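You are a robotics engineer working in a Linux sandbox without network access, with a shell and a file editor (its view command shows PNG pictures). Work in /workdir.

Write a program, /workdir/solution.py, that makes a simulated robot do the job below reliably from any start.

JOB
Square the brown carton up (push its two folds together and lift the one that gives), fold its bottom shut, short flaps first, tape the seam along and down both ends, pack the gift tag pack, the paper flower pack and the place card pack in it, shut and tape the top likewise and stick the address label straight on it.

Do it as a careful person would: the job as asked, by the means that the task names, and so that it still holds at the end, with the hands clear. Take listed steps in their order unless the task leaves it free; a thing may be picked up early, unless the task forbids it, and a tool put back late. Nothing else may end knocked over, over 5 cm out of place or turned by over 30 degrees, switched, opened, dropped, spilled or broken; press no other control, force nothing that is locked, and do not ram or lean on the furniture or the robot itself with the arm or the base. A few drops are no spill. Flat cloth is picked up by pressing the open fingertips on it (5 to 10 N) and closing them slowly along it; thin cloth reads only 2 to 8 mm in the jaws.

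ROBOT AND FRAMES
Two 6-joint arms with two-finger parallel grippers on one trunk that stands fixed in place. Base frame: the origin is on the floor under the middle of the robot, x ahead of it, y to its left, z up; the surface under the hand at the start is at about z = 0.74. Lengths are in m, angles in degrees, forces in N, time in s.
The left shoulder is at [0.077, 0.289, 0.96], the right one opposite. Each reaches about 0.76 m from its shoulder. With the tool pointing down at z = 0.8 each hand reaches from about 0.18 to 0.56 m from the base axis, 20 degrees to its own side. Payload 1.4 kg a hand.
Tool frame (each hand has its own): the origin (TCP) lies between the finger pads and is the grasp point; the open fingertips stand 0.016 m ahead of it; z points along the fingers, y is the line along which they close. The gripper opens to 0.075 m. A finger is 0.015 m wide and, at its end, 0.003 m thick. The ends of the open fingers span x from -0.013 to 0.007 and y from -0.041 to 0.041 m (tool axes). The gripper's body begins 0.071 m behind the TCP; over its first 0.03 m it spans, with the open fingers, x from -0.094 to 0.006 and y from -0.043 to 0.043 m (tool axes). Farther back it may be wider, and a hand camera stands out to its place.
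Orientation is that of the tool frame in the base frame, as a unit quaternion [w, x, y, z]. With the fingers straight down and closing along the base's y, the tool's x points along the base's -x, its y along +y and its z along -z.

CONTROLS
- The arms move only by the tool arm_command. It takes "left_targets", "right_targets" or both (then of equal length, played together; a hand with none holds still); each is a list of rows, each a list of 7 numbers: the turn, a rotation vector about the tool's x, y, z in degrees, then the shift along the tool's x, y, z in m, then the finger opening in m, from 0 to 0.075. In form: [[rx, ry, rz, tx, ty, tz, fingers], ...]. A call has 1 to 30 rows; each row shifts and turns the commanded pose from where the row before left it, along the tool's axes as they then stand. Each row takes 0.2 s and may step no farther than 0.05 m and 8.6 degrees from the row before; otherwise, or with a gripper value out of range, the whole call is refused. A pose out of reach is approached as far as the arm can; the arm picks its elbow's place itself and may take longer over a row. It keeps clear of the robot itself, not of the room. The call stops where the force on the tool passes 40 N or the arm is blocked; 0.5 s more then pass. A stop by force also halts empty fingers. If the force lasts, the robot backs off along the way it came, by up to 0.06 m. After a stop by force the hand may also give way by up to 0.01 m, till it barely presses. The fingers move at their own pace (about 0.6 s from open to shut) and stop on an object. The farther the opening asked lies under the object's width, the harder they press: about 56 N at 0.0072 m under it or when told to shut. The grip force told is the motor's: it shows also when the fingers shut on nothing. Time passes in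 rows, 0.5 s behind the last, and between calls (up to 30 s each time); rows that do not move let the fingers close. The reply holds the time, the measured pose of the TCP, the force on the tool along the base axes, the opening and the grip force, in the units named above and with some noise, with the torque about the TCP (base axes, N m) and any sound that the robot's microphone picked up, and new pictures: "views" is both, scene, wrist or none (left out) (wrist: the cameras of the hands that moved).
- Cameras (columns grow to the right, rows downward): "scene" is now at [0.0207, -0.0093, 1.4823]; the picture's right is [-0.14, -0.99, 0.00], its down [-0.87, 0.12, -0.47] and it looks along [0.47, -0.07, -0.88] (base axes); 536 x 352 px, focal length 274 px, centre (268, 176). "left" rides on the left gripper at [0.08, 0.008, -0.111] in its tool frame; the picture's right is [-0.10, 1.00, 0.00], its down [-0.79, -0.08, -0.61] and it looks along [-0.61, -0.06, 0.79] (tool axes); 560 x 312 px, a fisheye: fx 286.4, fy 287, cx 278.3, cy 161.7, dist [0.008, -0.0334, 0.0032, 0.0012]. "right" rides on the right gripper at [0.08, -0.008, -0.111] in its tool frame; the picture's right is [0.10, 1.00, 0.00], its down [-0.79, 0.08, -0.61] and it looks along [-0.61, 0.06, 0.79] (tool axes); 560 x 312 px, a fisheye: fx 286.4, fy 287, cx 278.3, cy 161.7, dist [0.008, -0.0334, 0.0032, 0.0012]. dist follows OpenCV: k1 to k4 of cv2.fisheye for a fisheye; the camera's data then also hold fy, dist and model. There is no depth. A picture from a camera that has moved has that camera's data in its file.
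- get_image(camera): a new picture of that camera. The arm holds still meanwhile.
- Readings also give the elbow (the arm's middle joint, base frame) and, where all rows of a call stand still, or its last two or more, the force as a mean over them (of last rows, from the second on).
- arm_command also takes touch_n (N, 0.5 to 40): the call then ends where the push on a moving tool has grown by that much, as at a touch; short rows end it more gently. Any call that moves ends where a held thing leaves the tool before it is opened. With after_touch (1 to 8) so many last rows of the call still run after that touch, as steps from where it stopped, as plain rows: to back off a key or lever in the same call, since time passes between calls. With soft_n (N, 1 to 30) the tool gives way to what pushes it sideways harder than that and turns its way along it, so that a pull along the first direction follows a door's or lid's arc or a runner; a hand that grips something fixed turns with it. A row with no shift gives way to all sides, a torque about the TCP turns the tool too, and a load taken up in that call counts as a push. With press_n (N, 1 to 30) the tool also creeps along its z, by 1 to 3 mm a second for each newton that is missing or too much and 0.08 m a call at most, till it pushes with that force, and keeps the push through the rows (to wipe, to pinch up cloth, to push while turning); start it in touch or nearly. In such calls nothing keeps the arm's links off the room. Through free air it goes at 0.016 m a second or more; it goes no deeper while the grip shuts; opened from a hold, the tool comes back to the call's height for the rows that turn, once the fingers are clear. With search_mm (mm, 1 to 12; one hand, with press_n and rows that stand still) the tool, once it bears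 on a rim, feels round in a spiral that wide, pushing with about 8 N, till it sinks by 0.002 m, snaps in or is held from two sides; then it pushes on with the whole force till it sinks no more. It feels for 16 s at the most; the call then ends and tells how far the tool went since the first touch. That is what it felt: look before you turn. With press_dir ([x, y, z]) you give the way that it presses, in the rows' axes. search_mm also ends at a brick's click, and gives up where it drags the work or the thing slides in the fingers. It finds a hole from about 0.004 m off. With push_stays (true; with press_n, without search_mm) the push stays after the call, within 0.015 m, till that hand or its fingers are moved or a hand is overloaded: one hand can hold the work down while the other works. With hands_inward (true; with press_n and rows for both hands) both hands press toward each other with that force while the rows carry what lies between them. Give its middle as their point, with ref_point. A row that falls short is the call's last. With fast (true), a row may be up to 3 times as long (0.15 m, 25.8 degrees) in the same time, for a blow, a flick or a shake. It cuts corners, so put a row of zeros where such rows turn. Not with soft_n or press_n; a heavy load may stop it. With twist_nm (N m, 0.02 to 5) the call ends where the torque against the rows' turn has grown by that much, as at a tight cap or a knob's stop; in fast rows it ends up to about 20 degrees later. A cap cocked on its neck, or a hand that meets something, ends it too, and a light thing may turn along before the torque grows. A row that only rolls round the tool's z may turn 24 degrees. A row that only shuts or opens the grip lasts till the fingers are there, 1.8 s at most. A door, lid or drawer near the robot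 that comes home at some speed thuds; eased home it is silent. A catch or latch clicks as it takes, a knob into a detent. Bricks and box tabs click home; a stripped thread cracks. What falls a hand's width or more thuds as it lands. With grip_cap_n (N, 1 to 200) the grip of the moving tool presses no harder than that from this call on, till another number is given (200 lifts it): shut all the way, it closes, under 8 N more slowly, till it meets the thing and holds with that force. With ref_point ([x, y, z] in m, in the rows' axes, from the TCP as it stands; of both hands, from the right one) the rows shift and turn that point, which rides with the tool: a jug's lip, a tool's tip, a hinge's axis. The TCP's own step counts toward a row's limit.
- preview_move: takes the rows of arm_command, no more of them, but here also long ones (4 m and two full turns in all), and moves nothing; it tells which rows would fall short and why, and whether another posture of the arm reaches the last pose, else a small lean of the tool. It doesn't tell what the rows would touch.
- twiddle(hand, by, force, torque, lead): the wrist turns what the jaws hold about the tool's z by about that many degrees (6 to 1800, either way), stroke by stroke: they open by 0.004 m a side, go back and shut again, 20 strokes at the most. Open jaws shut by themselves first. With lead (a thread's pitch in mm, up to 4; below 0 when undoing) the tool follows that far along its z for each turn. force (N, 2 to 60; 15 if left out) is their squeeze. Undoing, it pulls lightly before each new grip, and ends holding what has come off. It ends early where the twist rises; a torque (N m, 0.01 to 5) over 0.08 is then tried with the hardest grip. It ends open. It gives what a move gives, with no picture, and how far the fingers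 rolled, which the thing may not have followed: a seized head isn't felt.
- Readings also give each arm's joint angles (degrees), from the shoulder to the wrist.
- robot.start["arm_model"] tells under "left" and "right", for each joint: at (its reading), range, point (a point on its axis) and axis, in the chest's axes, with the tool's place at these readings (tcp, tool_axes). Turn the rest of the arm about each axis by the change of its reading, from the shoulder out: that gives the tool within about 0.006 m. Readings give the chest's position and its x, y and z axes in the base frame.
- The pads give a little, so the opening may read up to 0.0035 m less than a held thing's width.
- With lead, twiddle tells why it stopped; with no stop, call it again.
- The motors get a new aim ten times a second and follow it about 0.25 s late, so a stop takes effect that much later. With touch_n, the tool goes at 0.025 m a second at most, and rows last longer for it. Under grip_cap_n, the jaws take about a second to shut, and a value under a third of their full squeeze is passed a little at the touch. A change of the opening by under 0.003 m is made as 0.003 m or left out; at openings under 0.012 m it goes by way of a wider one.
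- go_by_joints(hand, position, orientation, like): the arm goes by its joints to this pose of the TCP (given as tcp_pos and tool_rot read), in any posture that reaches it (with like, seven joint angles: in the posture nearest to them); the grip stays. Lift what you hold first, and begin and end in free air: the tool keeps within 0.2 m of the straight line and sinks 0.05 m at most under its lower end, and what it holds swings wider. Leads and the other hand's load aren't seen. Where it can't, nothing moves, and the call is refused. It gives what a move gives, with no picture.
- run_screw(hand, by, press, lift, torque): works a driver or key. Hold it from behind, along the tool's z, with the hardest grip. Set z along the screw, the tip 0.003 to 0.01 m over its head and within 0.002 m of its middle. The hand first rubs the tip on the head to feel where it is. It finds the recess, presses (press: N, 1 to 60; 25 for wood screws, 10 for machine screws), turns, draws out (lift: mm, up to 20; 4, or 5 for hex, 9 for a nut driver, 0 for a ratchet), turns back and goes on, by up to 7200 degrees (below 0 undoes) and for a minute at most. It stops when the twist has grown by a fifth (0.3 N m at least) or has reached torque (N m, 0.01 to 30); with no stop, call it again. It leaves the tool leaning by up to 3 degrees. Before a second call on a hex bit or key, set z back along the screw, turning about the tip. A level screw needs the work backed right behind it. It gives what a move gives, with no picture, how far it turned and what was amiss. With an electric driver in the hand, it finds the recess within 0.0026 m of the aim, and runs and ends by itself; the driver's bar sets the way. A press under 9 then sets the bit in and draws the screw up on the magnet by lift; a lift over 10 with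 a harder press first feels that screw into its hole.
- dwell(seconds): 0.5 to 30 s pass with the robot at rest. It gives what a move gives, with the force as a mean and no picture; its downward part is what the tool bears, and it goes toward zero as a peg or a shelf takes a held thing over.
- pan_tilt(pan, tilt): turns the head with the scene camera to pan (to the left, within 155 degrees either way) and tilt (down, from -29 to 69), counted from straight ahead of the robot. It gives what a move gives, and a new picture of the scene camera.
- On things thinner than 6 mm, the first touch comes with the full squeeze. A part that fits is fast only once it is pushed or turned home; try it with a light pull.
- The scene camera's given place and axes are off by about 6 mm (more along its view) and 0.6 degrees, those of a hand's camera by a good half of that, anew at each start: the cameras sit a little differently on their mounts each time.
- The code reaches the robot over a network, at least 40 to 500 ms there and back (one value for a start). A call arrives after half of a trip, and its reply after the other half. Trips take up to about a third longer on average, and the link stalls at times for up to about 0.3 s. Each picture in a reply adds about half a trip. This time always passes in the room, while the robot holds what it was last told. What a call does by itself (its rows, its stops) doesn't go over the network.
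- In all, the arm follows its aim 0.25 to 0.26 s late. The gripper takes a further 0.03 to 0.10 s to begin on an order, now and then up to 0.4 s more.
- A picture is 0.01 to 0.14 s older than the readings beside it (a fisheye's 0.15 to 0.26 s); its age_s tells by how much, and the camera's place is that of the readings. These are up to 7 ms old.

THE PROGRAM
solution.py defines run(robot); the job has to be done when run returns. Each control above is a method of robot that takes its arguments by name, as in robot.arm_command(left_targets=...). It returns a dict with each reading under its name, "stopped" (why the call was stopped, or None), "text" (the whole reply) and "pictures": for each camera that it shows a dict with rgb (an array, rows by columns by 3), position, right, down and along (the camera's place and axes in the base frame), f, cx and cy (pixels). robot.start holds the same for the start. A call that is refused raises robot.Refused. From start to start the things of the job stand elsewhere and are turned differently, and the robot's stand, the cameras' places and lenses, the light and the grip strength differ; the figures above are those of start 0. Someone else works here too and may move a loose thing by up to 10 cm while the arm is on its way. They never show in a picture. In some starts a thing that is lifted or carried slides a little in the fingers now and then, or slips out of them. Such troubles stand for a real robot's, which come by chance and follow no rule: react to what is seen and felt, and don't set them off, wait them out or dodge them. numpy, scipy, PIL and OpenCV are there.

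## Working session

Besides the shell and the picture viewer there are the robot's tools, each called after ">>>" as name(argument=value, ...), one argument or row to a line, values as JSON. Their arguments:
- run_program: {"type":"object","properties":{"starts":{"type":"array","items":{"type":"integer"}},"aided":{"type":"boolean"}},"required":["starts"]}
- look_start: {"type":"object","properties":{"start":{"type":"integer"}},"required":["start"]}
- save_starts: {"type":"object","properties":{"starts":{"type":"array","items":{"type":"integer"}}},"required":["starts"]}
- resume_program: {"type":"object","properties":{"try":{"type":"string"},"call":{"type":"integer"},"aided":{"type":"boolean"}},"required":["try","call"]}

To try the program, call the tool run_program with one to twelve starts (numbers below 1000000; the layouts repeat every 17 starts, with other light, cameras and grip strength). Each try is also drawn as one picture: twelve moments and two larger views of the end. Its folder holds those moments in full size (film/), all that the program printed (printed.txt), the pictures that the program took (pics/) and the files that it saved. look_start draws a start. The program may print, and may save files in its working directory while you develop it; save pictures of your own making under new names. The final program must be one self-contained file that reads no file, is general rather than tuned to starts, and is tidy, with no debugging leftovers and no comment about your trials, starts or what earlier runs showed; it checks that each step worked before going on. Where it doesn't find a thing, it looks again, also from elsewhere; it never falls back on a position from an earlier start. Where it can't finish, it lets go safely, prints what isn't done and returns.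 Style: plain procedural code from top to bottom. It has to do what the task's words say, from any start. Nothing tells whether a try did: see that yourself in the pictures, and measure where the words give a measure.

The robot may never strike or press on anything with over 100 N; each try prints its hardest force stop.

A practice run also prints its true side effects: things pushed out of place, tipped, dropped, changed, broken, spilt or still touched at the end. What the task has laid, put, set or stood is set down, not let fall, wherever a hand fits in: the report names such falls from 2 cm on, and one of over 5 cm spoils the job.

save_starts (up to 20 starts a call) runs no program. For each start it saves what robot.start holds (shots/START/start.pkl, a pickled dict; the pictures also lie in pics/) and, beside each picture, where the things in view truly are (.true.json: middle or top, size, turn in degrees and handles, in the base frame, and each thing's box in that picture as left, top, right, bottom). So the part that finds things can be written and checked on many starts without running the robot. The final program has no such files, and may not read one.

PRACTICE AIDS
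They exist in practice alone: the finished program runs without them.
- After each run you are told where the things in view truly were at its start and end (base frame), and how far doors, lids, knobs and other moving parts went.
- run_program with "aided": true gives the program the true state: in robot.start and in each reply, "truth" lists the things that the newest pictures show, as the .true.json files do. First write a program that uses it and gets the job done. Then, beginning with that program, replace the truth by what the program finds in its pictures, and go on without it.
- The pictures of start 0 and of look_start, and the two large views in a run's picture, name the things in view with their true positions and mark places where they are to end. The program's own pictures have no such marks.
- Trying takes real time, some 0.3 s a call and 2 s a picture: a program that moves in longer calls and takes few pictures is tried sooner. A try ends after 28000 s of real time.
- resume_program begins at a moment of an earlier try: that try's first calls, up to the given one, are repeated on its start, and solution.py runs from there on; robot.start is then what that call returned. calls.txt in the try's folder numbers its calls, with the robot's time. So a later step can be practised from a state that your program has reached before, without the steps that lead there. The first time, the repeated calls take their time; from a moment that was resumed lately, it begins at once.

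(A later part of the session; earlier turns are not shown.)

```bash
cd /workdir; cat src/a_arm.py src/b_plan.py src/c_move.py
```

```text
"""Squares a carton up, tapes its bottom, packs it, tapes its top and labels it."""
import math

import cv2
import numpy as np
from scipy.optimize import least_squares
from scipy.spatial.transform import Rotation

X, Y, Z = np.eye(3)
NOTHING = np.zeros(3)
HANDS = ('left', 'right')
SIDE = {'left': 1.0, 'right': -1.0}
OTHER = {'left': 'right', 'right': 'left'}
TABLE = 0.74

S = {}      # the robot, its last reply, what it was last told and what is known of its errors
WHERE = {}  # name: a thing's x, y and turn, as last seen
ROOM = {}   # name: the boxes (middle, axes, half sizes) that stand for a thing when moves are planned


class Trouble(Exception):
    """A step did not work."""


# ---------------------------------------------------------------- geometry

def vec(*v):
    return np.array(v, float)


def unit(v):
    return np.asarray(v, float) / np.linalg.norm(v)


def turn(v):
    """The matrix of a rotation vector in degrees."""
    return Rotation.from_rotvec(np.radians(v)).as_matrix()


def rot(axis, deg):
    return turn(np.multiply.outer(deg, axis))


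def rotvec(R):
    return np.degrees(Rotation.from_matrix(R).as_rotvec())


def frame(z, x):
    z = unit(z)
    x = unit(x - z * (x @ z))
    return np.column_stack([x, np.cross(z, x), z])


def sin(deg):
    return math.sin(math.radians(deg))


def cos(deg):
    return math.cos(math.radians(deg))


def wrap(deg, period=360):
    return (deg + period / 2) % period - period / 2


def flat(p, z=0.0):
    return vec(p[0], p[1], z)


def block(middle, size, axes=np.eye(3)):
    """The corners of a box as a prism: those of its base, then those of its top."""
    return middle + (np.array([(x, y, z) for z in (-1, 1) for x, y in ((-1, -1), (1, -1), (1, 1), (-1, 1))]) * size / 2) @ axes.T


def disc(middle, radius, height):
    return middle + np.array([(radius * cos(a), radius * sin(a), z) for z in (-height / 2, height / 2) for a in range(0, 360, 20)])


DOWN = frame(-Z, -X)


# ---------------------------------------------------------------- the arms

JOINT_LOW = vec(-140, -80, 22, -86, 6, -116)
JOINT_HIGH = vec(165, 110, 172, 85, 174, 116)
JOINT_STIFFNESS = vec(320, 350, 280, 12, 12, 12)
WRIST = vec(0.044, 0, 0.1665)
TIP = vec(0, 0, 0.016)


def links(h, q):
    """Origin and axes of the upper arm, the forearm, the wrist and the tool, for one set of joint angles or many."""
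    s, q = SIDE[h], np.asarray(q, float).T
    swing = rot(Z, -s * q[0])
    shoulder = vec(0.06, 0.3 * s, 0.96) + swing @ vec(0.02, 0, 0)
    upper = swing @ rot(Y, q[1])
    elbow = shoulder + upper @ vec(0, 0, 0.264)
    fore = upper @ rot(Y, q[2])
    bent = fore @ rot(Y, q[3])
    wrist = elbow + fore @ vec(-0.06, 0, 0.245) + bent @ vec(0, 0, 0.074)
    R = bent @ rot(X, -s * (q[4] - 90)) @ rot(Z, -s * q[5])
    return (shoulder, upper), (elbow, fore), (wrist, bent), (wrist + R @ WRIST, R)


def fk(h, q):
    return links(h, q)[3]


def ik(h, p, R):
    s = SIDE[h]
    w = p - R @ WRIST - (0.06, 0.3 * s, 0.96)
    swing = math.atan2(w[1], w[0])
    c, n = math.cos(swing), math.sin(swing)
    x, _, z = R.T @ np.array([[c, -n, 0], [n, c, 0], [0, 0, 1]])
    pitch = (math.atan2(z[0], z[2]) + 1) % (2 * math.pi) - 1
    side = math.asin(max(-1, min(1, -z[1])))
    cp, sp, cs, ss = math.cos(pitch), math.sin(pitch), math.cos(side), math.sin(side)
    roll = math.atan2(x @ (sp * ss, cs, cp * ss), x @ (cp, 0, -sp))
    u, v = math.hypot(w[0], w[1]) - 0.02 - 0.074 * sp, w[2] - 0.074 * cp
    a, b, d = 0.264, math.hypot(0.245, 0.06), math.hypot(u, v)
    bend = math.acos(max(-1, min(1, (d * d - a * a - b * b) / (2 * a * b))))
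    q2 = math.atan2(u, v) - math.atan2(b * math.sin(bend), a + b * math.cos(bend))
    q3 = bend + math.atan2(0.06, 0.245) - max(0.0, d - a - b) * 10
    return np.degrees([-s * swing, q2, q3, pitch - q2 - q3, math.pi / 2 - s * side, -s * roll])


def leeway(q):
    """By how many degrees the joints stay inside their ranges."""
    return min((q - JOINT_LOW).min(), (JOINT_HIGH - q).min())


def joint_torques(h, q, loads):
    """What the joints must give for the hand to exert these forces at these points."""
    (shoulder, upper), (elbow, fore), (wrist, bent), (_, R) = links(h, q)
    s, across = SIDE[h], upper[:, 1]
    axes = np.array([-s * Z, across, across, across, -s * bent[:, 0], -s * R[:, 2]])
    points = np.array([vec(0.06, 0.3 * s, 0), shoulder, elbow, wrist - 0.074 * bent[:, 2], wrist, wrist])
    return sum(((axes * np.cross(at - points, f)).sum(1) for f, at in loads), np.zeros(6))


# ---------------------------------------------------------------- keeping clear

ARM_BALLS = (np.array([(0, 0, z, 0.045) for z in np.linspace(0, 0.264, 6)]),
             np.array([(-0.06, 0, z, 0.036) for z in np.linspace(0, 0.245, 7)] + [(-0.02, 0, 0, 0.072), (-0.06, 0, 0.245, 0.048)]),
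             np.array([(-0.04, 0, 0, 0.035), (-0.085, 0, 0, 0.035)]))
FINGER_BALLS = np.array([(-0.001, 0.002, 0.01, 0.007), (-0.008, 0.004, -0.005, 0.012), (-0.014, 0.005, -0.025, 0.018),
                         (-0.012, 0.008, -0.05, 0.018), (-0.045, 0.008, -0.045, 0.018), (-0.08, 0.008, -0.06, 0.016)])
HAND_BALLS = np.array([(x, y, -0.081, 0.019) for x in (-0.08, -0.045, -0.01) for y in (-0.028, 0, 0.028)]
                      + [(-0.045, 0, z, 0.03) for z in (-0.115, -0.14, -0.17)]
                      + [(0.03, 0, -0.122, 0.008), (0.055, 0, -0.122, 0.008), (0.088, 0, -0.121, 0.027)])
ROBOT_PLATE = (vec(-0.1, 0, 0.85), np.eye(3), vec(0.25, 0.41, 0.05))
ROBOT_MAST = (vec(-0.05, 0, 1.2), np.eye(3), vec(0.08, 0.08, 0.35))


def balls(h, q, opening=None, load=True):
    """Middles and radii of the balls that stand for an arm and what it holds; the upper arm's come first."""
    finger = FINGER_BALLS + (0, (S['grip'][h] if opening is None else opening) / 2, 0, 0)
    groups = ARM_BALLS + (np.vstack([HAND_BALLS, finger, finger * (1, -1, 1, 1), S['load'][h][:None if load else 0]]),)
    middles = [o[..., None, :] + g[:, :3] @ np.swapaxes(A, -1, -2) for (o, A), g in zip(links(h, q), groups)]
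    return np.concatenate(middles, -2), np.concatenate([g[:, 3] for g in groups])


def outside(points, box):
    middle, axes, half = box
    e = np.abs((points - middle) @ axes) - half
    return np.linalg.norm(np.maximum(e, 0), axis=-1) + np.minimum(e.max(-1), 0)


def room_gap(h, q, opening=None, but=()):
    """How far the arm stays from itself, the table and all things but those named."""
    middles, radii = balls(h, q, opening)
    own = np.linalg.norm(middles[..., 17:, None, :] - middles[..., None, :4, :], axis=-1).min(-1) - radii[17:] - 0.05
    middles, radii = middles[..., 3:, :], radii[3:]
    d = middles[..., 2] - TABLE
    for box in [b for name in ROOM if name not in but for b in ROOM[name]] + [ROBOT_PLATE, ROBOT_MAST]:
        d = np.minimum(d, outside(middles, box))
    return np.minimum((d - radii).min(-1), own.min(-1))


def arm_gap(q):
    """How far the two arms stay from each other."""
    (a, ra), (b, rb) = (balls(h, q[h]) for h in HANDS)
    a, b = a[..., 6:, None, :], b[..., None, 6:, :]
    return (np.linalg.norm(a - b, axis=-1) - ra[6:, None] - rb[6:]).min((-1, -2))


def joint_rows(h, way):
    """Joint angles along a way, as far apart as one row may go."""
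    p, R = fk(h, way)
    steps = np.maximum(np.linalg.norm(np.diff(p, axis=0), axis=1) / 0.046,
                       np.linalg.norm(rotvec(np.swapaxes(R[:-1], 1, 2) @ R[1:]), axis=1) / 7.9)
    along = np.concatenate([[0], np.cumsum(steps + 1e-9)])
    at = np.linspace(0, along[-1], math.ceil(along[-1]) + 1)
    return np.column_stack([np.interp(at, along, joint) for joint in way.T])


def lack(gaps, wanted):
    """By how much each point of a way lacks the wanted room; near its ends it needs no more than there."""
    grown = np.linspace(0, 0.2, gaps.shape[-1])
    return np.maximum(0, np.minimum(wanted, np.minimum(gaps[..., :1] + grown, gaps[..., -1:] + grown[::-1])) - gaps)


def free_way(h, q0, q1, other=None, but=()):
    """A short way between two sets of joint angles that keeps clear of the room and of the other arm, or None."""
    t = np.linspace(0, 1, 28)
    waves = np.sin(np.outer(t, (1, 2, 3)) * math.pi)

    def judge(bends):
        ways = q0 + np.outer(t, q1 - q0) + waves @ bends
        ways = np.clip(ways, np.minimum(JOINT_LOW, np.minimum(q0, q1)), np.maximum(JOINT_HIGH, np.maximum(q0, q1)))
        every = ways.reshape(-1, 6)
        short = lack(room_gap(h, every, but=but).reshape(len(ways), -1), 0.035)
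        if other is not None:
            short = np.maximum(short, lack(arm_gap({h: every, OTHER[h]: other}).reshape(len(ways), -1), 0.05))
        length = np.linalg.norm(np.diff(ways, axis=1) * (1.5, 1.5, 1.2, 1, 1, 0.8), axis=2).sum(1)
        cost = length + 1500 * short.sum(1) + 6000 * short.max(1)
        rank = np.argsort(cost)
        return cost[rank[0]], short[rank[0]].max(), ways[rank[0]], bends[rank[:8]]
    best = judge(np.zeros((1, 3, 6)))
    rng = np.random.default_rng(0)
    for width in (1.0, 1.5, 2.2):
        if best[1] > 0.012:
            middle, spread = np.zeros((3, 6)), np.outer((1, 0.5, 0.3), (12, 14, 18, 18, 14, 14)) * width
            for _ in range(9):
                found = judge(middle + spread * rng.normal(size=(50, 3, 6)))
                middle, spread = found[3].mean(0), 0.45 * spread + 0.55 * found[3].std(0)
                best = min(best, found, key=lambda f: f[0])
    return joint_rows(h, best[2]) if best[1] <= 0.024 else None


# ---------------------------------------------------------------- moving

def call(control, **arguments):
    S['reply'] = {**S['reply'], **getattr(S['robot'], control)(**arguments)}
    return S['reply']


def read_joints(h, reply=None):
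    reply = reply or S['reply']
    w, x, y, z = reply[h + '_tool_rot']
    return ik(h, vec(*reply[h + '_tcp_pos']), Rotation.from_quat([x, y, z, w]).as_matrix())


def true_joints(h, reply=None):
    return read_joints(h, reply) + S['zero'][h]


def pose(h):
    """Where the tool is."""
    return fk(h, true_joints(h))


def gap(h):
    return S['reply'][h + '_finger_gap']


def heard(reply):
    return [w.strip() for line in reply['text'].split('\n') if line.startswith('heard:') for w in line[6:].split(',')]


def play(ways, grips=None, hold=0, **options):
    """Sends joint angles as rows, the same number for each hand. Returns why the robot stopped early, or None."""
    rows = {}
    for h, way in ways.items():
        S['grip'][h] = (grips or {}).get(h, S['grip'][h])
        p, R = fk(h, np.vstack([S['told'][h], way, *[way[-1:]] * hold]))
        back = np.swapaxes(R[:-1], 1, 2)
        rows[h] = np.column_stack([rotvec(back @ R[1:]), np.einsum('nij,nj->ni', back, np.diff(p, axis=0)),
                                   np.full(len(back), S['grip'][h])])
    count = len(rows[h])
    for first in range(0, count, 30):
        reply = call('arm_command', **{h + '_targets': rows[h][first:first + 30].tolist() for h in ways}, **options)
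        S['sounds'] += heard(reply)
        if reply['stopped'] or 'out of reach' in reply['text']:
            for h in ways:
                S['told'][h] = read_joints(h)
                S['aim'][h] = (*pose(h), [])
            return reply['stopped'] or 'out of reach'
    for h, way in ways.items():
        S['told'][h] = way[-1]
    return None


def order_for(h, p, R, loads):
    """The joint angles to ask for, so that the tool stands at p and R and exerts the loads (force, point in its own axes)."""
    q = ik(h, p, R)
    bend = joint_torques(h, q, [(f, p + R @ at) for f, at in loads]) / JOINT_STIFFNESS
    return np.clip(q + np.degrees(bend) - S['zero'][h], JOINT_LOW - 1, JOINT_HIGH + 1)


def tip(p, R, force=NOTHING):
    """The goal that has the fingertips at p, pushing with that force."""
    return p - R @ TIP, R, [(force, TIP)]


def go(step=0.03, grip=None, hold=0, **ways):
    """Moves the hands in straight lines through their lists of (p, R, loads)."""
    orders = {h: [] for h in ways}
    for k in range(max(len(way) for way in ways.values())):
        ends = {h: (S['aim'][h], way[min(k, len(way) - 1)]) for h, way in ways.items()}
        count = max(1, math.ceil(max(np.linalg.norm(b[0] - a[0]) for a, b in ends.values()) / step - 1e-6))
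        while True:
            part = {}
            for h, (a, b) in ends.items():
                v = rotvec(a[1].T @ b[1])
                part[h] = [order_for(h, a[0] + (b[0] - a[0]) * t, a[1] @ turn(v * t),
                                     [(f * (1 - t), at) for f, at in a[2]] + [(f * t, at) for f, at in b[2]])
                           for t in np.arange(1, count + 1) / count]
            poses = [fk(h, [(orders[h] or [S['told'][h]])[-1]] + part[h]) for h in ways]
            worst = max(max(np.linalg.norm(np.diff(p, axis=0), axis=1).max() / 0.048,
                            np.linalg.norm(rotvec(np.swapaxes(R[:-1], 1, 2) @ R[1:]), axis=1).max() / 8.3) for p, R in poses)
            if worst <= 1:
                break
            if count > 80:
                raise Trouble('a move is out of reach')
            count = max(count + 1, math.ceil(count * worst))
        for h in ways:
            orders[h] += part[h]
            S['aim'][h] = ends[h][1]
    return play({h: np.array(orders[h]) for h in ways}, None if grip is None else dict.fromkeys(ways, grip), hold)


def fingers(h, opening, hold=2):
    return play({h: S['told'][h][None]}, {h: opening}, hold)


def travel(grip=None, but=(), **goals):
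    """Takes the hands through free air to their (p, R, loads), together where they can."""
    for _ in range(3):
        now = {h: S['told'][h] + S['zero'][h] for h in HANDS}
        end = {h: order_for(h, *goal) + S['zero'][h] for h, goal in goals.items()}
        plans = []
        if len(goals) == 2:
            ways = {h: free_way(h, now[h], end[h], but=but) for h in HANDS}
            if all(way is not None for way in ways.values()):
                count = max(len(way) for way in ways.values())
                ways = {h: way[np.minimum(np.arange(count), len(way) - 1)] for h, way in ways.items()}
                if lack(arm_gap(ways), 0.05).max() < 0.012:
                    plans = [ways]
        for order in (list(goals), list(goals)[::-1]):
            if not plans:
                stands = dict(now)
                for h in order:
                    plans.append({h: free_way(h, now[h], end[h], stands[OTHER[h]], but)})
                    stands[h] = end[h]
                if any(way is None for ways in plans for way in ways.values()):
                    plans = []
        if not plans:
            raise Trouble('no free way for the hand')
        for ways in plans:
            stopped = play({h: way[1:] - S['zero'][h] for h, way in ways.items()}, None if grip is None else dict.fromkeys(ways, grip))
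            if stopped:
                break
            S['aim'].update({h: goals[h] for h in ways})
        if not stopped or 'left the tool' in stopped:
            return stopped
    raise Trouble('the hand is blocked on its way: ' + stopped)


def begin(robot):
    S.update(robot=robot, reply=robot.start, sounds=[], zero={h: np.zeros(6) for h in HANDS}, load={h: np.zeros((0, 4)) for h in HANDS})
    S.update(colours={}, mount={camera: np.zeros(6) for camera in ('scene',) + HANDS})
    S['told'] = {h: read_joints(h) for h in HANDS}
    S['aim'] = {h: (*pose(h), []) for h in HANDS}
    S['grip'] = {h: min(gap(h), 0.075) for h in HANDS}
```

```bash
cd /workdir; cat src/d_see.py src/e_things.py src/f_survey.py
```

```text
# ---------------------------------------------------------------- seeing

def project(pic, points):
    """The pixels of points of the base frame."""
    c = (points - pic['at']) @ pic['axes']
    if pic.get('model') != 'fisheye':
        return (pic['cx'], pic['cy']) + pic['f'] * c[..., :2] / np.maximum(c[..., 2:], 1e-3)
    r = np.linalg.norm(c[..., :2], axis=-1, keepdims=True) + 1e-12
    angle = np.minimum(np.arctan2(r, c[..., 2:]), 1.45)
    bent = angle * np.polyval([*pic['dist'][::-1], 1], angle ** 2)
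    return (pic['cx'], pic['cy']) + (pic['f'], pic['fy']) * c[..., :2] * bent / r


def rays(pic, pixels):
    """The directions in the base frame that these pixels look in."""
    c = (np.asarray(pixels, float) - (pic['cx'], pic['cy'])) / (pic['f'], pic.get('fy', pic['f']))
    if pic.get('model') == 'fisheye':
        angle = r = np.linalg.norm(c, axis=-1, keepdims=True) + 1e-12
        for _ in range(8):
            angle = r / np.polyval([*pic['dist'][::-1], 1], np.minimum(angle, 1.45) ** 2)
        c = c / r * np.tan(np.minimum(angle, 1.45))
    return np.concatenate([c, np.ones_like(c[..., :1])], -1) @ pic['axes'].T


def on_plane(pic, pixels, z):
    d = rays(pic, pixels)
    return pic['at'] + d * (z - pic['at'][2]) / np.minimum(d[..., 2:], -1e-3)


def sample(image, pixels):
    """The image at these pixels; 0 outside it."""
    pixels = np.asarray(pixels, np.float32)
    grid = pixels.reshape(-1, pixels.shape[-2], 2)
    return cv2.remap(image, grid, None, cv2.INTER_LINEAR, borderMode=cv2.BORDER_CONSTANT).reshape(pixels.shape[:-1] + image.shape[2:])


def camera_pose(pic, zero, mount):
    """Where a camera truly is, given the errors of its arm's joints and of its mount (degrees, mm)."""
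    at, axes = vec(*pic['position']), frame(pic['along'], vec(*pic['right']))
    at, axes = at + axes @ mount[3:] / 1000, axes @ turn(mount[:3])
    if pic['camera'] in HANDS:
        h = pic['camera']
        (p0, R0), (p1, R1) = fk(h, pic['joints'][h]), fk(h, pic['joints'][h] + zero[h])
        at, axes = p1 + R1 @ R0.T @ (at - p0), R1 @ R0.T @ axes
    return {'at': at, 'axes': axes}


def hand_parts(h, q, opening):
    p, R = fk(h, q)
    finger = np.vstack([block(vec(-0.0445, 0.015, -0.071), vec(0.101, 0.03, 0))[:4], block(vec(-0.0015, 0.0015, 0.016), vec(0.015, 0.003, 0))[:4]])
    finger += Y * opening / 2
    return [(None, p + c @ R.T) for c in (finger, finger * (1, -1, 1), block(vec(-0.045, 0, -0.075), vec(0.1, 0.1, 0.02)))]


def card_colour(pic, colours):
    """How a camera shows the flat carton; before that is found, how it shows the warmest part of the table's middle."""
    known = 'flat carton' in WHERE
    middle, half = (flat(WHERE['flat carton']), 0.07) if known else (vec(0.42, -0.2, 0), 0.2)
    pixels = project(pic, middle + np.stack(np.meshgrid(*[np.linspace(-half, half, 30)] * 2, [TABLE]), -1).reshape(-1, 3))
    seen = sample(colours, pixels)[sample(pic['free'], pixels) > 0.99]
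    if len(seen) < 20:
        raise Trouble('a camera does not show the carton')
    return np.median(seen[seen[:, 0] >= np.percentile(seen[:, 0], 20 if known else 70)], 0)


def develop(camera, reply):
    """A reply's picture with its camera's true pose, its colours as against the carton's, and where the robot hides the room."""
    pic = dict(reply['pictures'][camera], camera=camera, joints={h: read_joints(h, reply) for h in HANDS}, maps={})
    pic.update(camera_pose(pic, S['zero'], S['mount'][camera]))
    r, g, b = np.moveaxis(np.log(pic['rgb'].astype(np.float32) + 8), -1, 0)
    colours = np.dstack([r - b, g - (r + b) / 2 - 0.13 * (r - b), (r + g + b) / 3])
    if camera in HANDS:
        hidden = paint(pic, hand_parts(camera, pic['joints'][camera] + S['zero'][camera], reply[camera + '_finger_gap']))
    else:
        hidden = paint(pic, [(None, block(vec(0.1, 0, 0.89), vec(0.1, 0.82, 0.02)))])
    hidden = cv2.dilate(hidden, np.ones((9, 9)))
    for h in set(HANDS) - {camera}:
        middles, radii = balls(h, pic['joints'][h] + S['zero'][h], load=False)
        depths = (middles - pic['at']) @ pic['axes'][:, 2]
        for pixel, radius, depth in zip(project(pic, middles), radii, depths):
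            if depth > 0.06 and np.abs(pixel - (pic['cx'], pic['cy'])).max() < 330:
                cv2.circle(hidden, pixel.astype(int).tolist(), int(pic['f'] * radius / depth), 1, -1)
    pic['free'] = (hidden == 0).astype(np.float32)
    if camera not in S['colours']:
        S['colours'][camera] = card_colour(pic, colours)
    pic['warm'], pic['green'], pic['light'] = np.moveaxis(colours - S['colours'][camera], -1, 0)
    return pic


def look(camera):
    return develop(camera, call('get_image', camera=camera))


def colour_map(pic, colour):
    """Per pixel: 1 where it has that colour, -1 where it has not, 0 where that cannot be told."""
    if colour not in pic['maps']:
        warm, green, light = pic['warm'], pic['green'], pic['light']
        tests = {'brown': lambda: [(warm + 0.13) / 0.11, (green + 0.1) / 0.04],
                 'pink': lambda: [(-green - 0.065) / 0.04, (warm + 0.56) / 0.08],
                 'green': lambda: [(green - 0.05) / 0.025, (warm + 0.8) / 0.1, (-0.05 - warm) / 0.1, (246.0 - pic['rgb'][..., 0]) / 5],
                 'blue': lambda: [(-1.26 * warm - 2 * green - 0.86) / 0.12, (warm + 1.4) / 0.1],
                 'navy': lambda: [(-warm - 0.85) / 0.2],
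                 'orange': lambda: [(warm - 0.2) / 0.2],
                 'black': lambda: [(-light - 0.2) / 0.2, (-warm - 0.36) / 0.08],
                 'white': lambda: [(light + 0.05) / 0.3, (-warm - 0.39) / 0.08]}[colour]()
        known = pic['free'] if colour in ('black', 'white') else pic['free'] * np.clip((light + 1.8) / 0.4, 0, 1)
        if colour in ('pink', 'green'):
            known = known * (pic['rgb'][..., 1] < 250)
        pic['maps'][colour] = (np.clip(np.min(tests, 0), -1, 1) * known).astype(np.float32)
    return pic['maps'][colour]


def rim_edges(pic, corners):
    """Those edges of a prism that form its outline in a picture, as pairs of corner numbers."""
    n = len(corners) // 2
    i, j = np.arange(n), (np.arange(n) + 1) % n
    a, b, c = np.array([np.r_[i, 0, n], np.r_[j, 1, n + 1], np.r_[i + n, 2, n + 2]])
    normals = np.cross(corners[b] - corners[a], corners[c] - corners[a])
    faces = ((pic['at'] - corners[a]) * normals).sum(1) * ((corners[a] - corners.mean(0)) * normals).sum(1) > 0
    edges = np.column_stack([np.r_[i, i + n, j], np.r_[j, j + n, j + n]])
    return edges[np.r_[faces[:n] != faces[n], faces[:n] != faces[n + 1], faces[:n] != faces[j]]]


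def paint(pic, parts):
    """An image that holds, for each pixel, the number of the last of the parts (colour, corners) to cover it, from 1 on."""
    image = np.zeros(pic['rgb'].shape[:2], np.uint8)
    t = np.linspace(0, 1, 5)[:, None, None]
    for number, (_, corners) in enumerate(parts, 1):
        ends = corners[rim_edges(pic, corners)]
        pixels = np.clip(project(pic, ends[:, 0] * t + ends[:, 1] * (1 - t)).reshape(-1, 2), -2000, 2000)
        if len(pixels):
            cv2.fillConvexPoly(image, cv2.convexHull(np.round(pixels * 8).astype(np.int32)), number, shift=3)
    return image


def outline(pic, parts, reach):
    """Points on the parts' outlines (as weights of their corners), the outward normals, and where the picture has the edge."""
    image = paint(pic, parts).astype(np.float32)
    corners = np.vstack([c for _, c in parts])
    kinds = np.array([None] + [colour for colour, _ in parts])
    offsets = np.arange(-reach - 3, reach + 4)
    found, first, count = [], 0, 0
    for colour, own in parts:
        for a, b in rim_edges(pic, own) + first if colour else ():
            n = min(40, int(np.linalg.norm(np.diff(project(pic, corners[[a, b]]), axis=0)) / 4))
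            if n == 0:
                continue
            weights = np.zeros((n, len(corners)))
            weights[:, b] = (np.arange(n) + 0.5) / n
            weights[:, a] = 1 - weights[:, b]
            points = weights @ corners
            pixels = project(pic, points)
            along = project(pic, points + 0.01 * (corners[b] - corners[a])) - pixels
            normals = along[:, ::-1] * (1, -1) / (np.linalg.norm(along, axis=1, keepdims=True) + 1e-9)
            normals *= np.sign(((pixels - project(pic, points + 0.01 * (own.mean(0) - points))) * normals).sum(1))[:, None]
            inner, outer = (kinds[np.round(sample(image, np.round(pixels + k * normals))).astype(int)] for k in (-1.0, 2.5))
            profile = sample(colour_map(pic, colour), pixels[:, None] + offsets[:, None] * normals[:, None])
            shown = (inner == colour) & (outer != colour) & (np.abs(profile[:, [reach, reach + 6]]).min(1) > 0.05)
            sums = np.cumsum(profile, 1)
            steps = (2 * sums[:, 3:-3] - sums[:, :-6] - sums[:, 6:]) / 3
            best = np.argmax(steps - 0.5 * (offsets[3:-3] / reach) ** 2, 1)
            rows = np.arange(n)
            window = profile[rows[:, None], best[:, None] + np.arange(1, 7)]
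            high, low = window[:, :2].max(1), window[:, 4:].min(1)
            shift = offsets[best] + 0.5 + np.clip((window - low[:, None]) / np.maximum(high - low, 0.5)[:, None], 0, 1).sum(1)
            good = (inner == colour) & (outer != colour) & (steps[rows, best] > 1.1)
            count += (shown | good).sum()
            found.append((weights[good], normals[good], (pixels + shift[:, None] * normals)[good]))
        first += len(own)
    return [np.vstack(f) for f in zip(*found or [(np.zeros((0, len(corners))), np.zeros((0, 2)), np.zeros((0, 2)))])] + [count]


def misses(pic, parts, edges):
    weights, normals, pixels = edges[:3]
    return ((project(pic, weights @ np.vstack([c for _, c in parts])) - pixels) * normals).sum(1)


def fit(pics, model, guess, spread, reaches=(12, 8, 5, 3, 3)):
    """Lays a model's outline on the pictures. Returns its numbers, the share of the outline that fits, and their uncertainty."""
    guess, spread = np.asarray(guess, float), np.asarray(spread, float)
    x = guess.copy()
    for reach in reaches:
        edges = [outline(pic, model(x), reach) for pic in pics]

        def residuals(numbers):
            parts = model(numbers)
            return np.concatenate([misses(pic, parts, e) for pic, e in zip(pics, edges)])
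        r = residuals(x)
        J = np.column_stack([residuals(x + d) - r for d in np.diag(spread) * 0.01]) * 100
        step = np.zeros(len(x))
        for _ in range(6):
            w = 0.25 / (1 + ((r + J @ step) / (reach / 4)) ** 2) ** 2 / (reach / 3) ** 2
            H = J.T @ (J * w[:, None]) + np.eye(len(x))
            step = -np.linalg.solve(H, J.T @ (w * r) + (x - guess) / spread)
        x = x + step * spread
    share = (np.abs(r + J @ step) < 1.2).sum() / max(20, sum(e[3] for e in edges))
    return x, share, np.sqrt(np.diag(np.linalg.inv(H))) * spread


def search(pic, model, guess, reach, turns):
    """Shifts and turns a model (x, y, turn, ...) to where a picture's colours match it best. Returns its numbers and the match, up to 1."""
    cell, best = 0.003, (guess, -1.0)
    corners = np.vstack([c for _, c in model(guess)])
    half = int(np.linalg.norm(corners[:, :2] - guess[:2], axis=1).max() / cell + np.ptp(corners[:, 2]) / cell) + 6
    n = int(reach / cell) + 1
    steps = np.arange(-half - n, half + n + 1) * cell
    pixels = project(pic, np.stack(np.meshgrid(guess[0] + steps, guess[1] + steps, corners[:, 2].mean(), indexing='ij'), -1)[:, :, 0])
    colours = {colour for colour, _ in model(guess)} - {None}
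    maps = {colour: sample(colour_map(pic, colour), pixels) for colour in colours}
    for more in turns:
        numbers = np.r_[guess[:2], guess[2] + more, guess[3:]]
        parts = model(numbers)
        image = np.round(sample(paint(pic, parts), np.round(pixels[n:-n, n:-n]))).astype(int)
        kinds = np.array(['room'] + [colour for colour, _ in parts])[image]
        match = 0
        for colour in colours:
            inside = (kinds == colour).astype(np.float32)
            ring = cv2.dilate(inside, np.ones((9, 9))) * (kinds == 'room')
            pattern = (inside / (inside.sum() + 1) - 0.5 * ring / (ring.sum() + 1)).astype(np.float32)
            whole, sure = (cv2.matchTemplate(m, pattern, cv2.TM_CCORR) for m in (maps[colour], np.maximum(maps[colour], 0)))
            match = match + np.minimum((whole + 0.5) / 2, 1.5 * sure) / len(colours)
        if match.max() > best[1]:
            numbers[:2] += (np.array(np.unravel_index(match.argmax(), match.shape)) - n) * cell
            best = (numbers, match.max())
    return best


# ---------------------------------------------------------------- the things

PACKS = {'gift tag pack': ('pink', vec(0.092, 0.056, 0.024)),
         'paper flower pack': ('green', vec(0.08, 0.056, 0.034)),
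         'place card pack': ('blue', vec(0.096, 0.054, 0.03))}
GUN_HEIGHT = 0.769
SHAPES = {name: [(colour, block(Z * (TABLE + size[2] / 2), size)), (None, block(Z * (TABLE + size[2]), size * (0.84, 0.76, 0.01)))]
          for name, (colour, size) in PACKS.items()}
SHAPES['feeder'] = [('black', block(vec(0, 0, 0.777), vec(0.118, 0.12, 0.074))), ('white', block(vec(-0.033, 0, 0.815), vec(0.1, 0.064, 0.0005)))]
SHAPES['gun'] = [('navy', block(vec(-0.235, 0.033, GUN_HEIGHT), vec(0.12, 0.024, 0.032))),
                 ('orange', disc(vec(-0.108, 0.0575, GUN_HEIGHT), 0.055, 0.05)),
                 (None, disc(vec(-0.108, 0.0575, GUN_HEIGHT + 0.025), 0.034, 0.002)), (None, disc(Z * GUN_HEIGHT, 0.0125, 0.05))]
SHAPES['flat carton'] = [('brown', block(vec(0, y, z), vec(*size), rot(X, slope))) for y, z, size, slope in (
    (0.075, 0.742, (0.243, 0.214, 0.003), 0), (0.075, 0.742, (0.091, 0.222, 0.004), 0), (0.11, 0.7475, (0.237, 0.146, 0.003), -2),
    (0.11, 0.7475, (0.091, 0.152, 0.004), -2), (-0.11, 0.7465, (0.237, 0.146, 0.003), 0), (-0.075, 0.7505, (0.243, 0.214, 0.003), 0),
    (-0.075, 0.7495, (0.091, 0.222, 0.006), 0))]
AWAY = {h: (vec(0.15, SIDE[h] * 0.54, 1.0), rot(Z, SIDE[h] * 70) @ DOWN, []) for h in HANDS}


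def placed(parts, v):
    return [(colour, corners @ rot(Z, v[2]).T + flat(v)) for colour, corners in parts]


def model_of(name):
    return lambda v: placed(SHAPES[name], v)


def note(name, v, parts=None):
    """Keeps where a thing is, and the room that it takes."""
    WHERE[name] = np.array(v, float)
    W = rot(Z, v[2])
    ROOM[name] = [(flat(v) + W @ (c.min(0) + c.max(0)) / 2, W, np.ptp(c, axis=0) / 2) for _, c in parts or SHAPES[name]]


def locate(name, pics, guess, reach, turns):
    """Finds a thing near a guess and notes it. Tells whether it was there."""
    model = model_of(name)
    v, match = search(pics[0], model, vec(*guess), reach, turns)
    if np.linalg.norm(v[:2] - guess[:2]) > 0.04:
        v, match = search(pics[0], model, v, 0.03, (-12, -6, 0, 6, 12))
    v, share, _ = fit(pics, model, v, (0.01, 0.01, 6), (5, 4, 3, 3))
    S['seen'] = (name, round(float(match), 2), round(share, 2))
    if match < 0.2 or share < 0.15:
        return False
    note(name, v)
    return True


def survey(pic):
    """Finds the things on the table. Returns the names of those that it misses."""
    for name, middle, most in (('flat carton', (0.42, -0.2), 90), ('gun', (0.55, -0.45), 180), ('feeder', (0.5, 0.05), 180),
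                               *((name, (0.38, 0.05), 90) for name in PACKS)):
        locate(name, [pic], (*middle, 0), 0.35, np.arange(-most, most, 7.5 if name == 'flat carton' else 15))
    return [name for name in SHAPES if name not in WHERE]


# ---------------------------------------------------------------- getting to know the room and the robot's errors

CAMERA = vec(0.08, 0, -0.111)


def viewpoints(h, target, near, far, lean=55):
    """Sets of joint angles, clear of everything, from which the hand's camera has the target in view."""
    azimuth, tilt, distance, roll = np.random.default_rng(0).uniform((0, 0, near, 0), (360, lean, far, 360), (4000, 4)).T
    sights = rot(Z, azimuth) @ rot(Y, tilt) @ rot(Z, roll) @ DOWN
    tools = sights @ rot(Y, 22)
    q = [ik(h, p, R) for p, R in zip(target - sights[:, :, 2] * distance[:, None] - tools @ CAMERA, tools)]
    q = np.array([angles for angles in q if leeway(angles) > 6]).reshape(-1, 6)
    if len(q) == 0:
        return q
    return q[(room_gap(h, q) > 0.05) & (arm_gap({h: q, OTHER[h]: true_joints(OTHER[h])}) > 0.07)]


def carton_edges(pic):
    """Points on the flat carton's outline, in its own frame, with the normals and pixels of their edges in the picture."""
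    def model(v):
        return placed([(colour, (c - Z * TABLE) @ turn(vec(*v[4:], 0)).T + Z * (TABLE + v[3])) for colour, c in SHAPES['flat carton']], v)
    v, _ = search(pic, model, np.r_[WHERE['flat carton'], 0, 0, 0], 0.07, (-12, -8, -4, 0, 4, 8, 12))
    v, share, _ = fit([pic], model, v, (0.01, 0.01, 3, 0.012, 3, 3), (12, 8, 5, 3, 3))
    weights, normals, pixels, _ = outline(pic, model(v), 3)
    good = np.abs(misses(pic, model(v), (weights, normals, pixels))) < (1.5 if share > 0.35 else 0)
    return weights[good] @ np.vstack([c for _, c in SHAPES['flat carton']]), normals[good], pixels[good]


def solve_errors(pics):
    """The errors of the joints' readings and of the cameras' mounts that make all pictures of the flat carton agree."""
    edges = [carton_edges(pic) for pic in pics]
    spread = np.r_[[0.5, 0.5, 0.6, 1.6, 1.3, 3.2] * 2, [0.25, 0.25, 0.15, 2.2, 2.2, 2.2] * 2, 0.45, 0.45, 0.2, 2.5, 2.5, 4, 0.03, 0.03, 3]

    def unpack(x):
        x = x * spread
        return dict(zip(HANDS, x[:12].reshape(2, 6))), dict(zip(HANDS + ('scene',), x[12:30].reshape(3, 6))), WHERE['flat carton'] + x[30:]

    def residuals(x):
        zero, mount, v = unpack(x)
        return np.concatenate([((project({**pic, **camera_pose(pic, zero, mount[pic['camera']])}, points @ rot(Z, v[2]).T + flat(v))
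                                 - pixels) * normals).sum(1) for pic, (points, normals, pixels) in zip(pics, edges)])
    x = np.zeros(len(spread))
    for scale in (30, 10, 3, 2, 2):
        r = residuals(x)
        J = np.column_stack([residuals(x + d) - r for d in np.eye(len(x)) * 0.01]) * 100
        w = 0.015 / (1 + (r / scale) ** 2)
        x -= np.linalg.solve(J.T @ (J * w[:, None]) + np.eye(len(x)), J.T @ (w * r) + x)
    used = [pic['camera'] for pic, e in zip(pics, edges) if len(e[0]) > 40]
    S['seen'] = ('calibration', used.count('left'), used.count('right'), round(float(np.median(np.abs(r))), 2))
    if min(used.count(h) for h in HANDS) < 3 or 'scene' not in used or np.median(np.abs(r)) > 1.3:
        return False
    S['zero'], S['mount'], v = unpack(x)
    note('flat carton', v)
    return True


def varied(q, start, count):
    """Some of these postures, as unlike each other as can be, in an order that makes short ways."""
    weights, chosen, order = (1.5, 1.5, 1, 1, 1, 0.6), [q[0]], [start]
    while len(chosen) < min(count, len(q)):
        chosen.append(q[np.linalg.norm((q[:, None] - np.array(chosen)) * weights, axis=2).min(1).argmax()])
    while chosen:
        order.append(chosen.pop(int(np.argmin([np.linalg.norm(order[-1] - angles) for angles in chosen]))))
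    return order[1:]


def look_from(h, q):
    travel(grip=0.075, **{h: (*fk(h, q), [])})
    fingers(h, 0.075, hold=0)
    return look(h)


def survey_all():
    """Looks the table over, from several head poses if need be."""
    WHERE.clear()
    for pan, tilt in ((-15, 60), (5, 66), (-35, 56), (-15, 48)):
        reply = call('pan_tilt', pan=pan, tilt=tilt)
        if not S['colours'].pop('scene', np.zeros(0)).size:
            locate('flat carton', [develop('scene', reply)], (0.42, -0.2, 0), 0.35, np.arange(-90, 90, 7.5))
            S['colours'].pop('scene')
        missing = survey(develop('scene', reply))
        if not missing:
            break
    else:
        raise Trouble('not found: ' + ', '.join(missing))
    if pan != -15 or tilt != 60:
        call('pan_tilt', pan=-15, tilt=60)
    far, edge = max(0.58, WHERE['flat carton'][0] + 0.21), WHERE['feeder'][1] - 0.08
    ROOM['beyond'] = [(vec(far + 0.14, edge - 0.3, 0.835), rot(Y, 23), vec(0.09, 0.3, 0.19)),
                      (vec(WHERE['feeder'][0] + 0.35, 0.3, TABLE), np.eye(3), vec(0.2, 0.3, 0.09)),
                      (vec(0.4, min(-0.77, WHERE['gun'][1] - 0.3) - 0.1, 1), np.eye(3), vec(1, 0.1, 1))]


def get_ready():
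    """Finds the things, then learns from pictures of the flat carton how far the arms and cameras are off."""
    ROOM['beyond'] = [(vec(0.45, 0, TABLE), np.eye(3), vec(0.3, 0.7, 0.08)), (vec(0.4, -0.87, 1), np.eye(3), vec(1, 0.1, 1))]
    travel(**AWAY)
    for attempt in range(3):
        survey_all()
        before, pics = WHERE['flat carton'], []
        for h in HANDS:
            views = viewpoints(h, flat(before, TABLE), 0.3, 0.42)
            pics += [look_from(h, q) for q in varied(views, true_joints(h), 6 + 2 * attempt)]
            travel(**{h: AWAY[h]})
        pics.append(look('scene'))
        if locate('flat carton', pics[-1:], before, 0.12, (-8, 0, 8)) and np.all(np.abs(WHERE['flat carton'] - before) < (0.004, 0.004, 1.5)):
            if solve_errors(pics):
                survey(develop('scene', S['reply']))
                S['aim'] = {h: (*fk(h, S['told'][h] + S['zero'][h]), []) for h in HANDS}
                return
    raise Trouble('the pictures of the carton do not agree')
```

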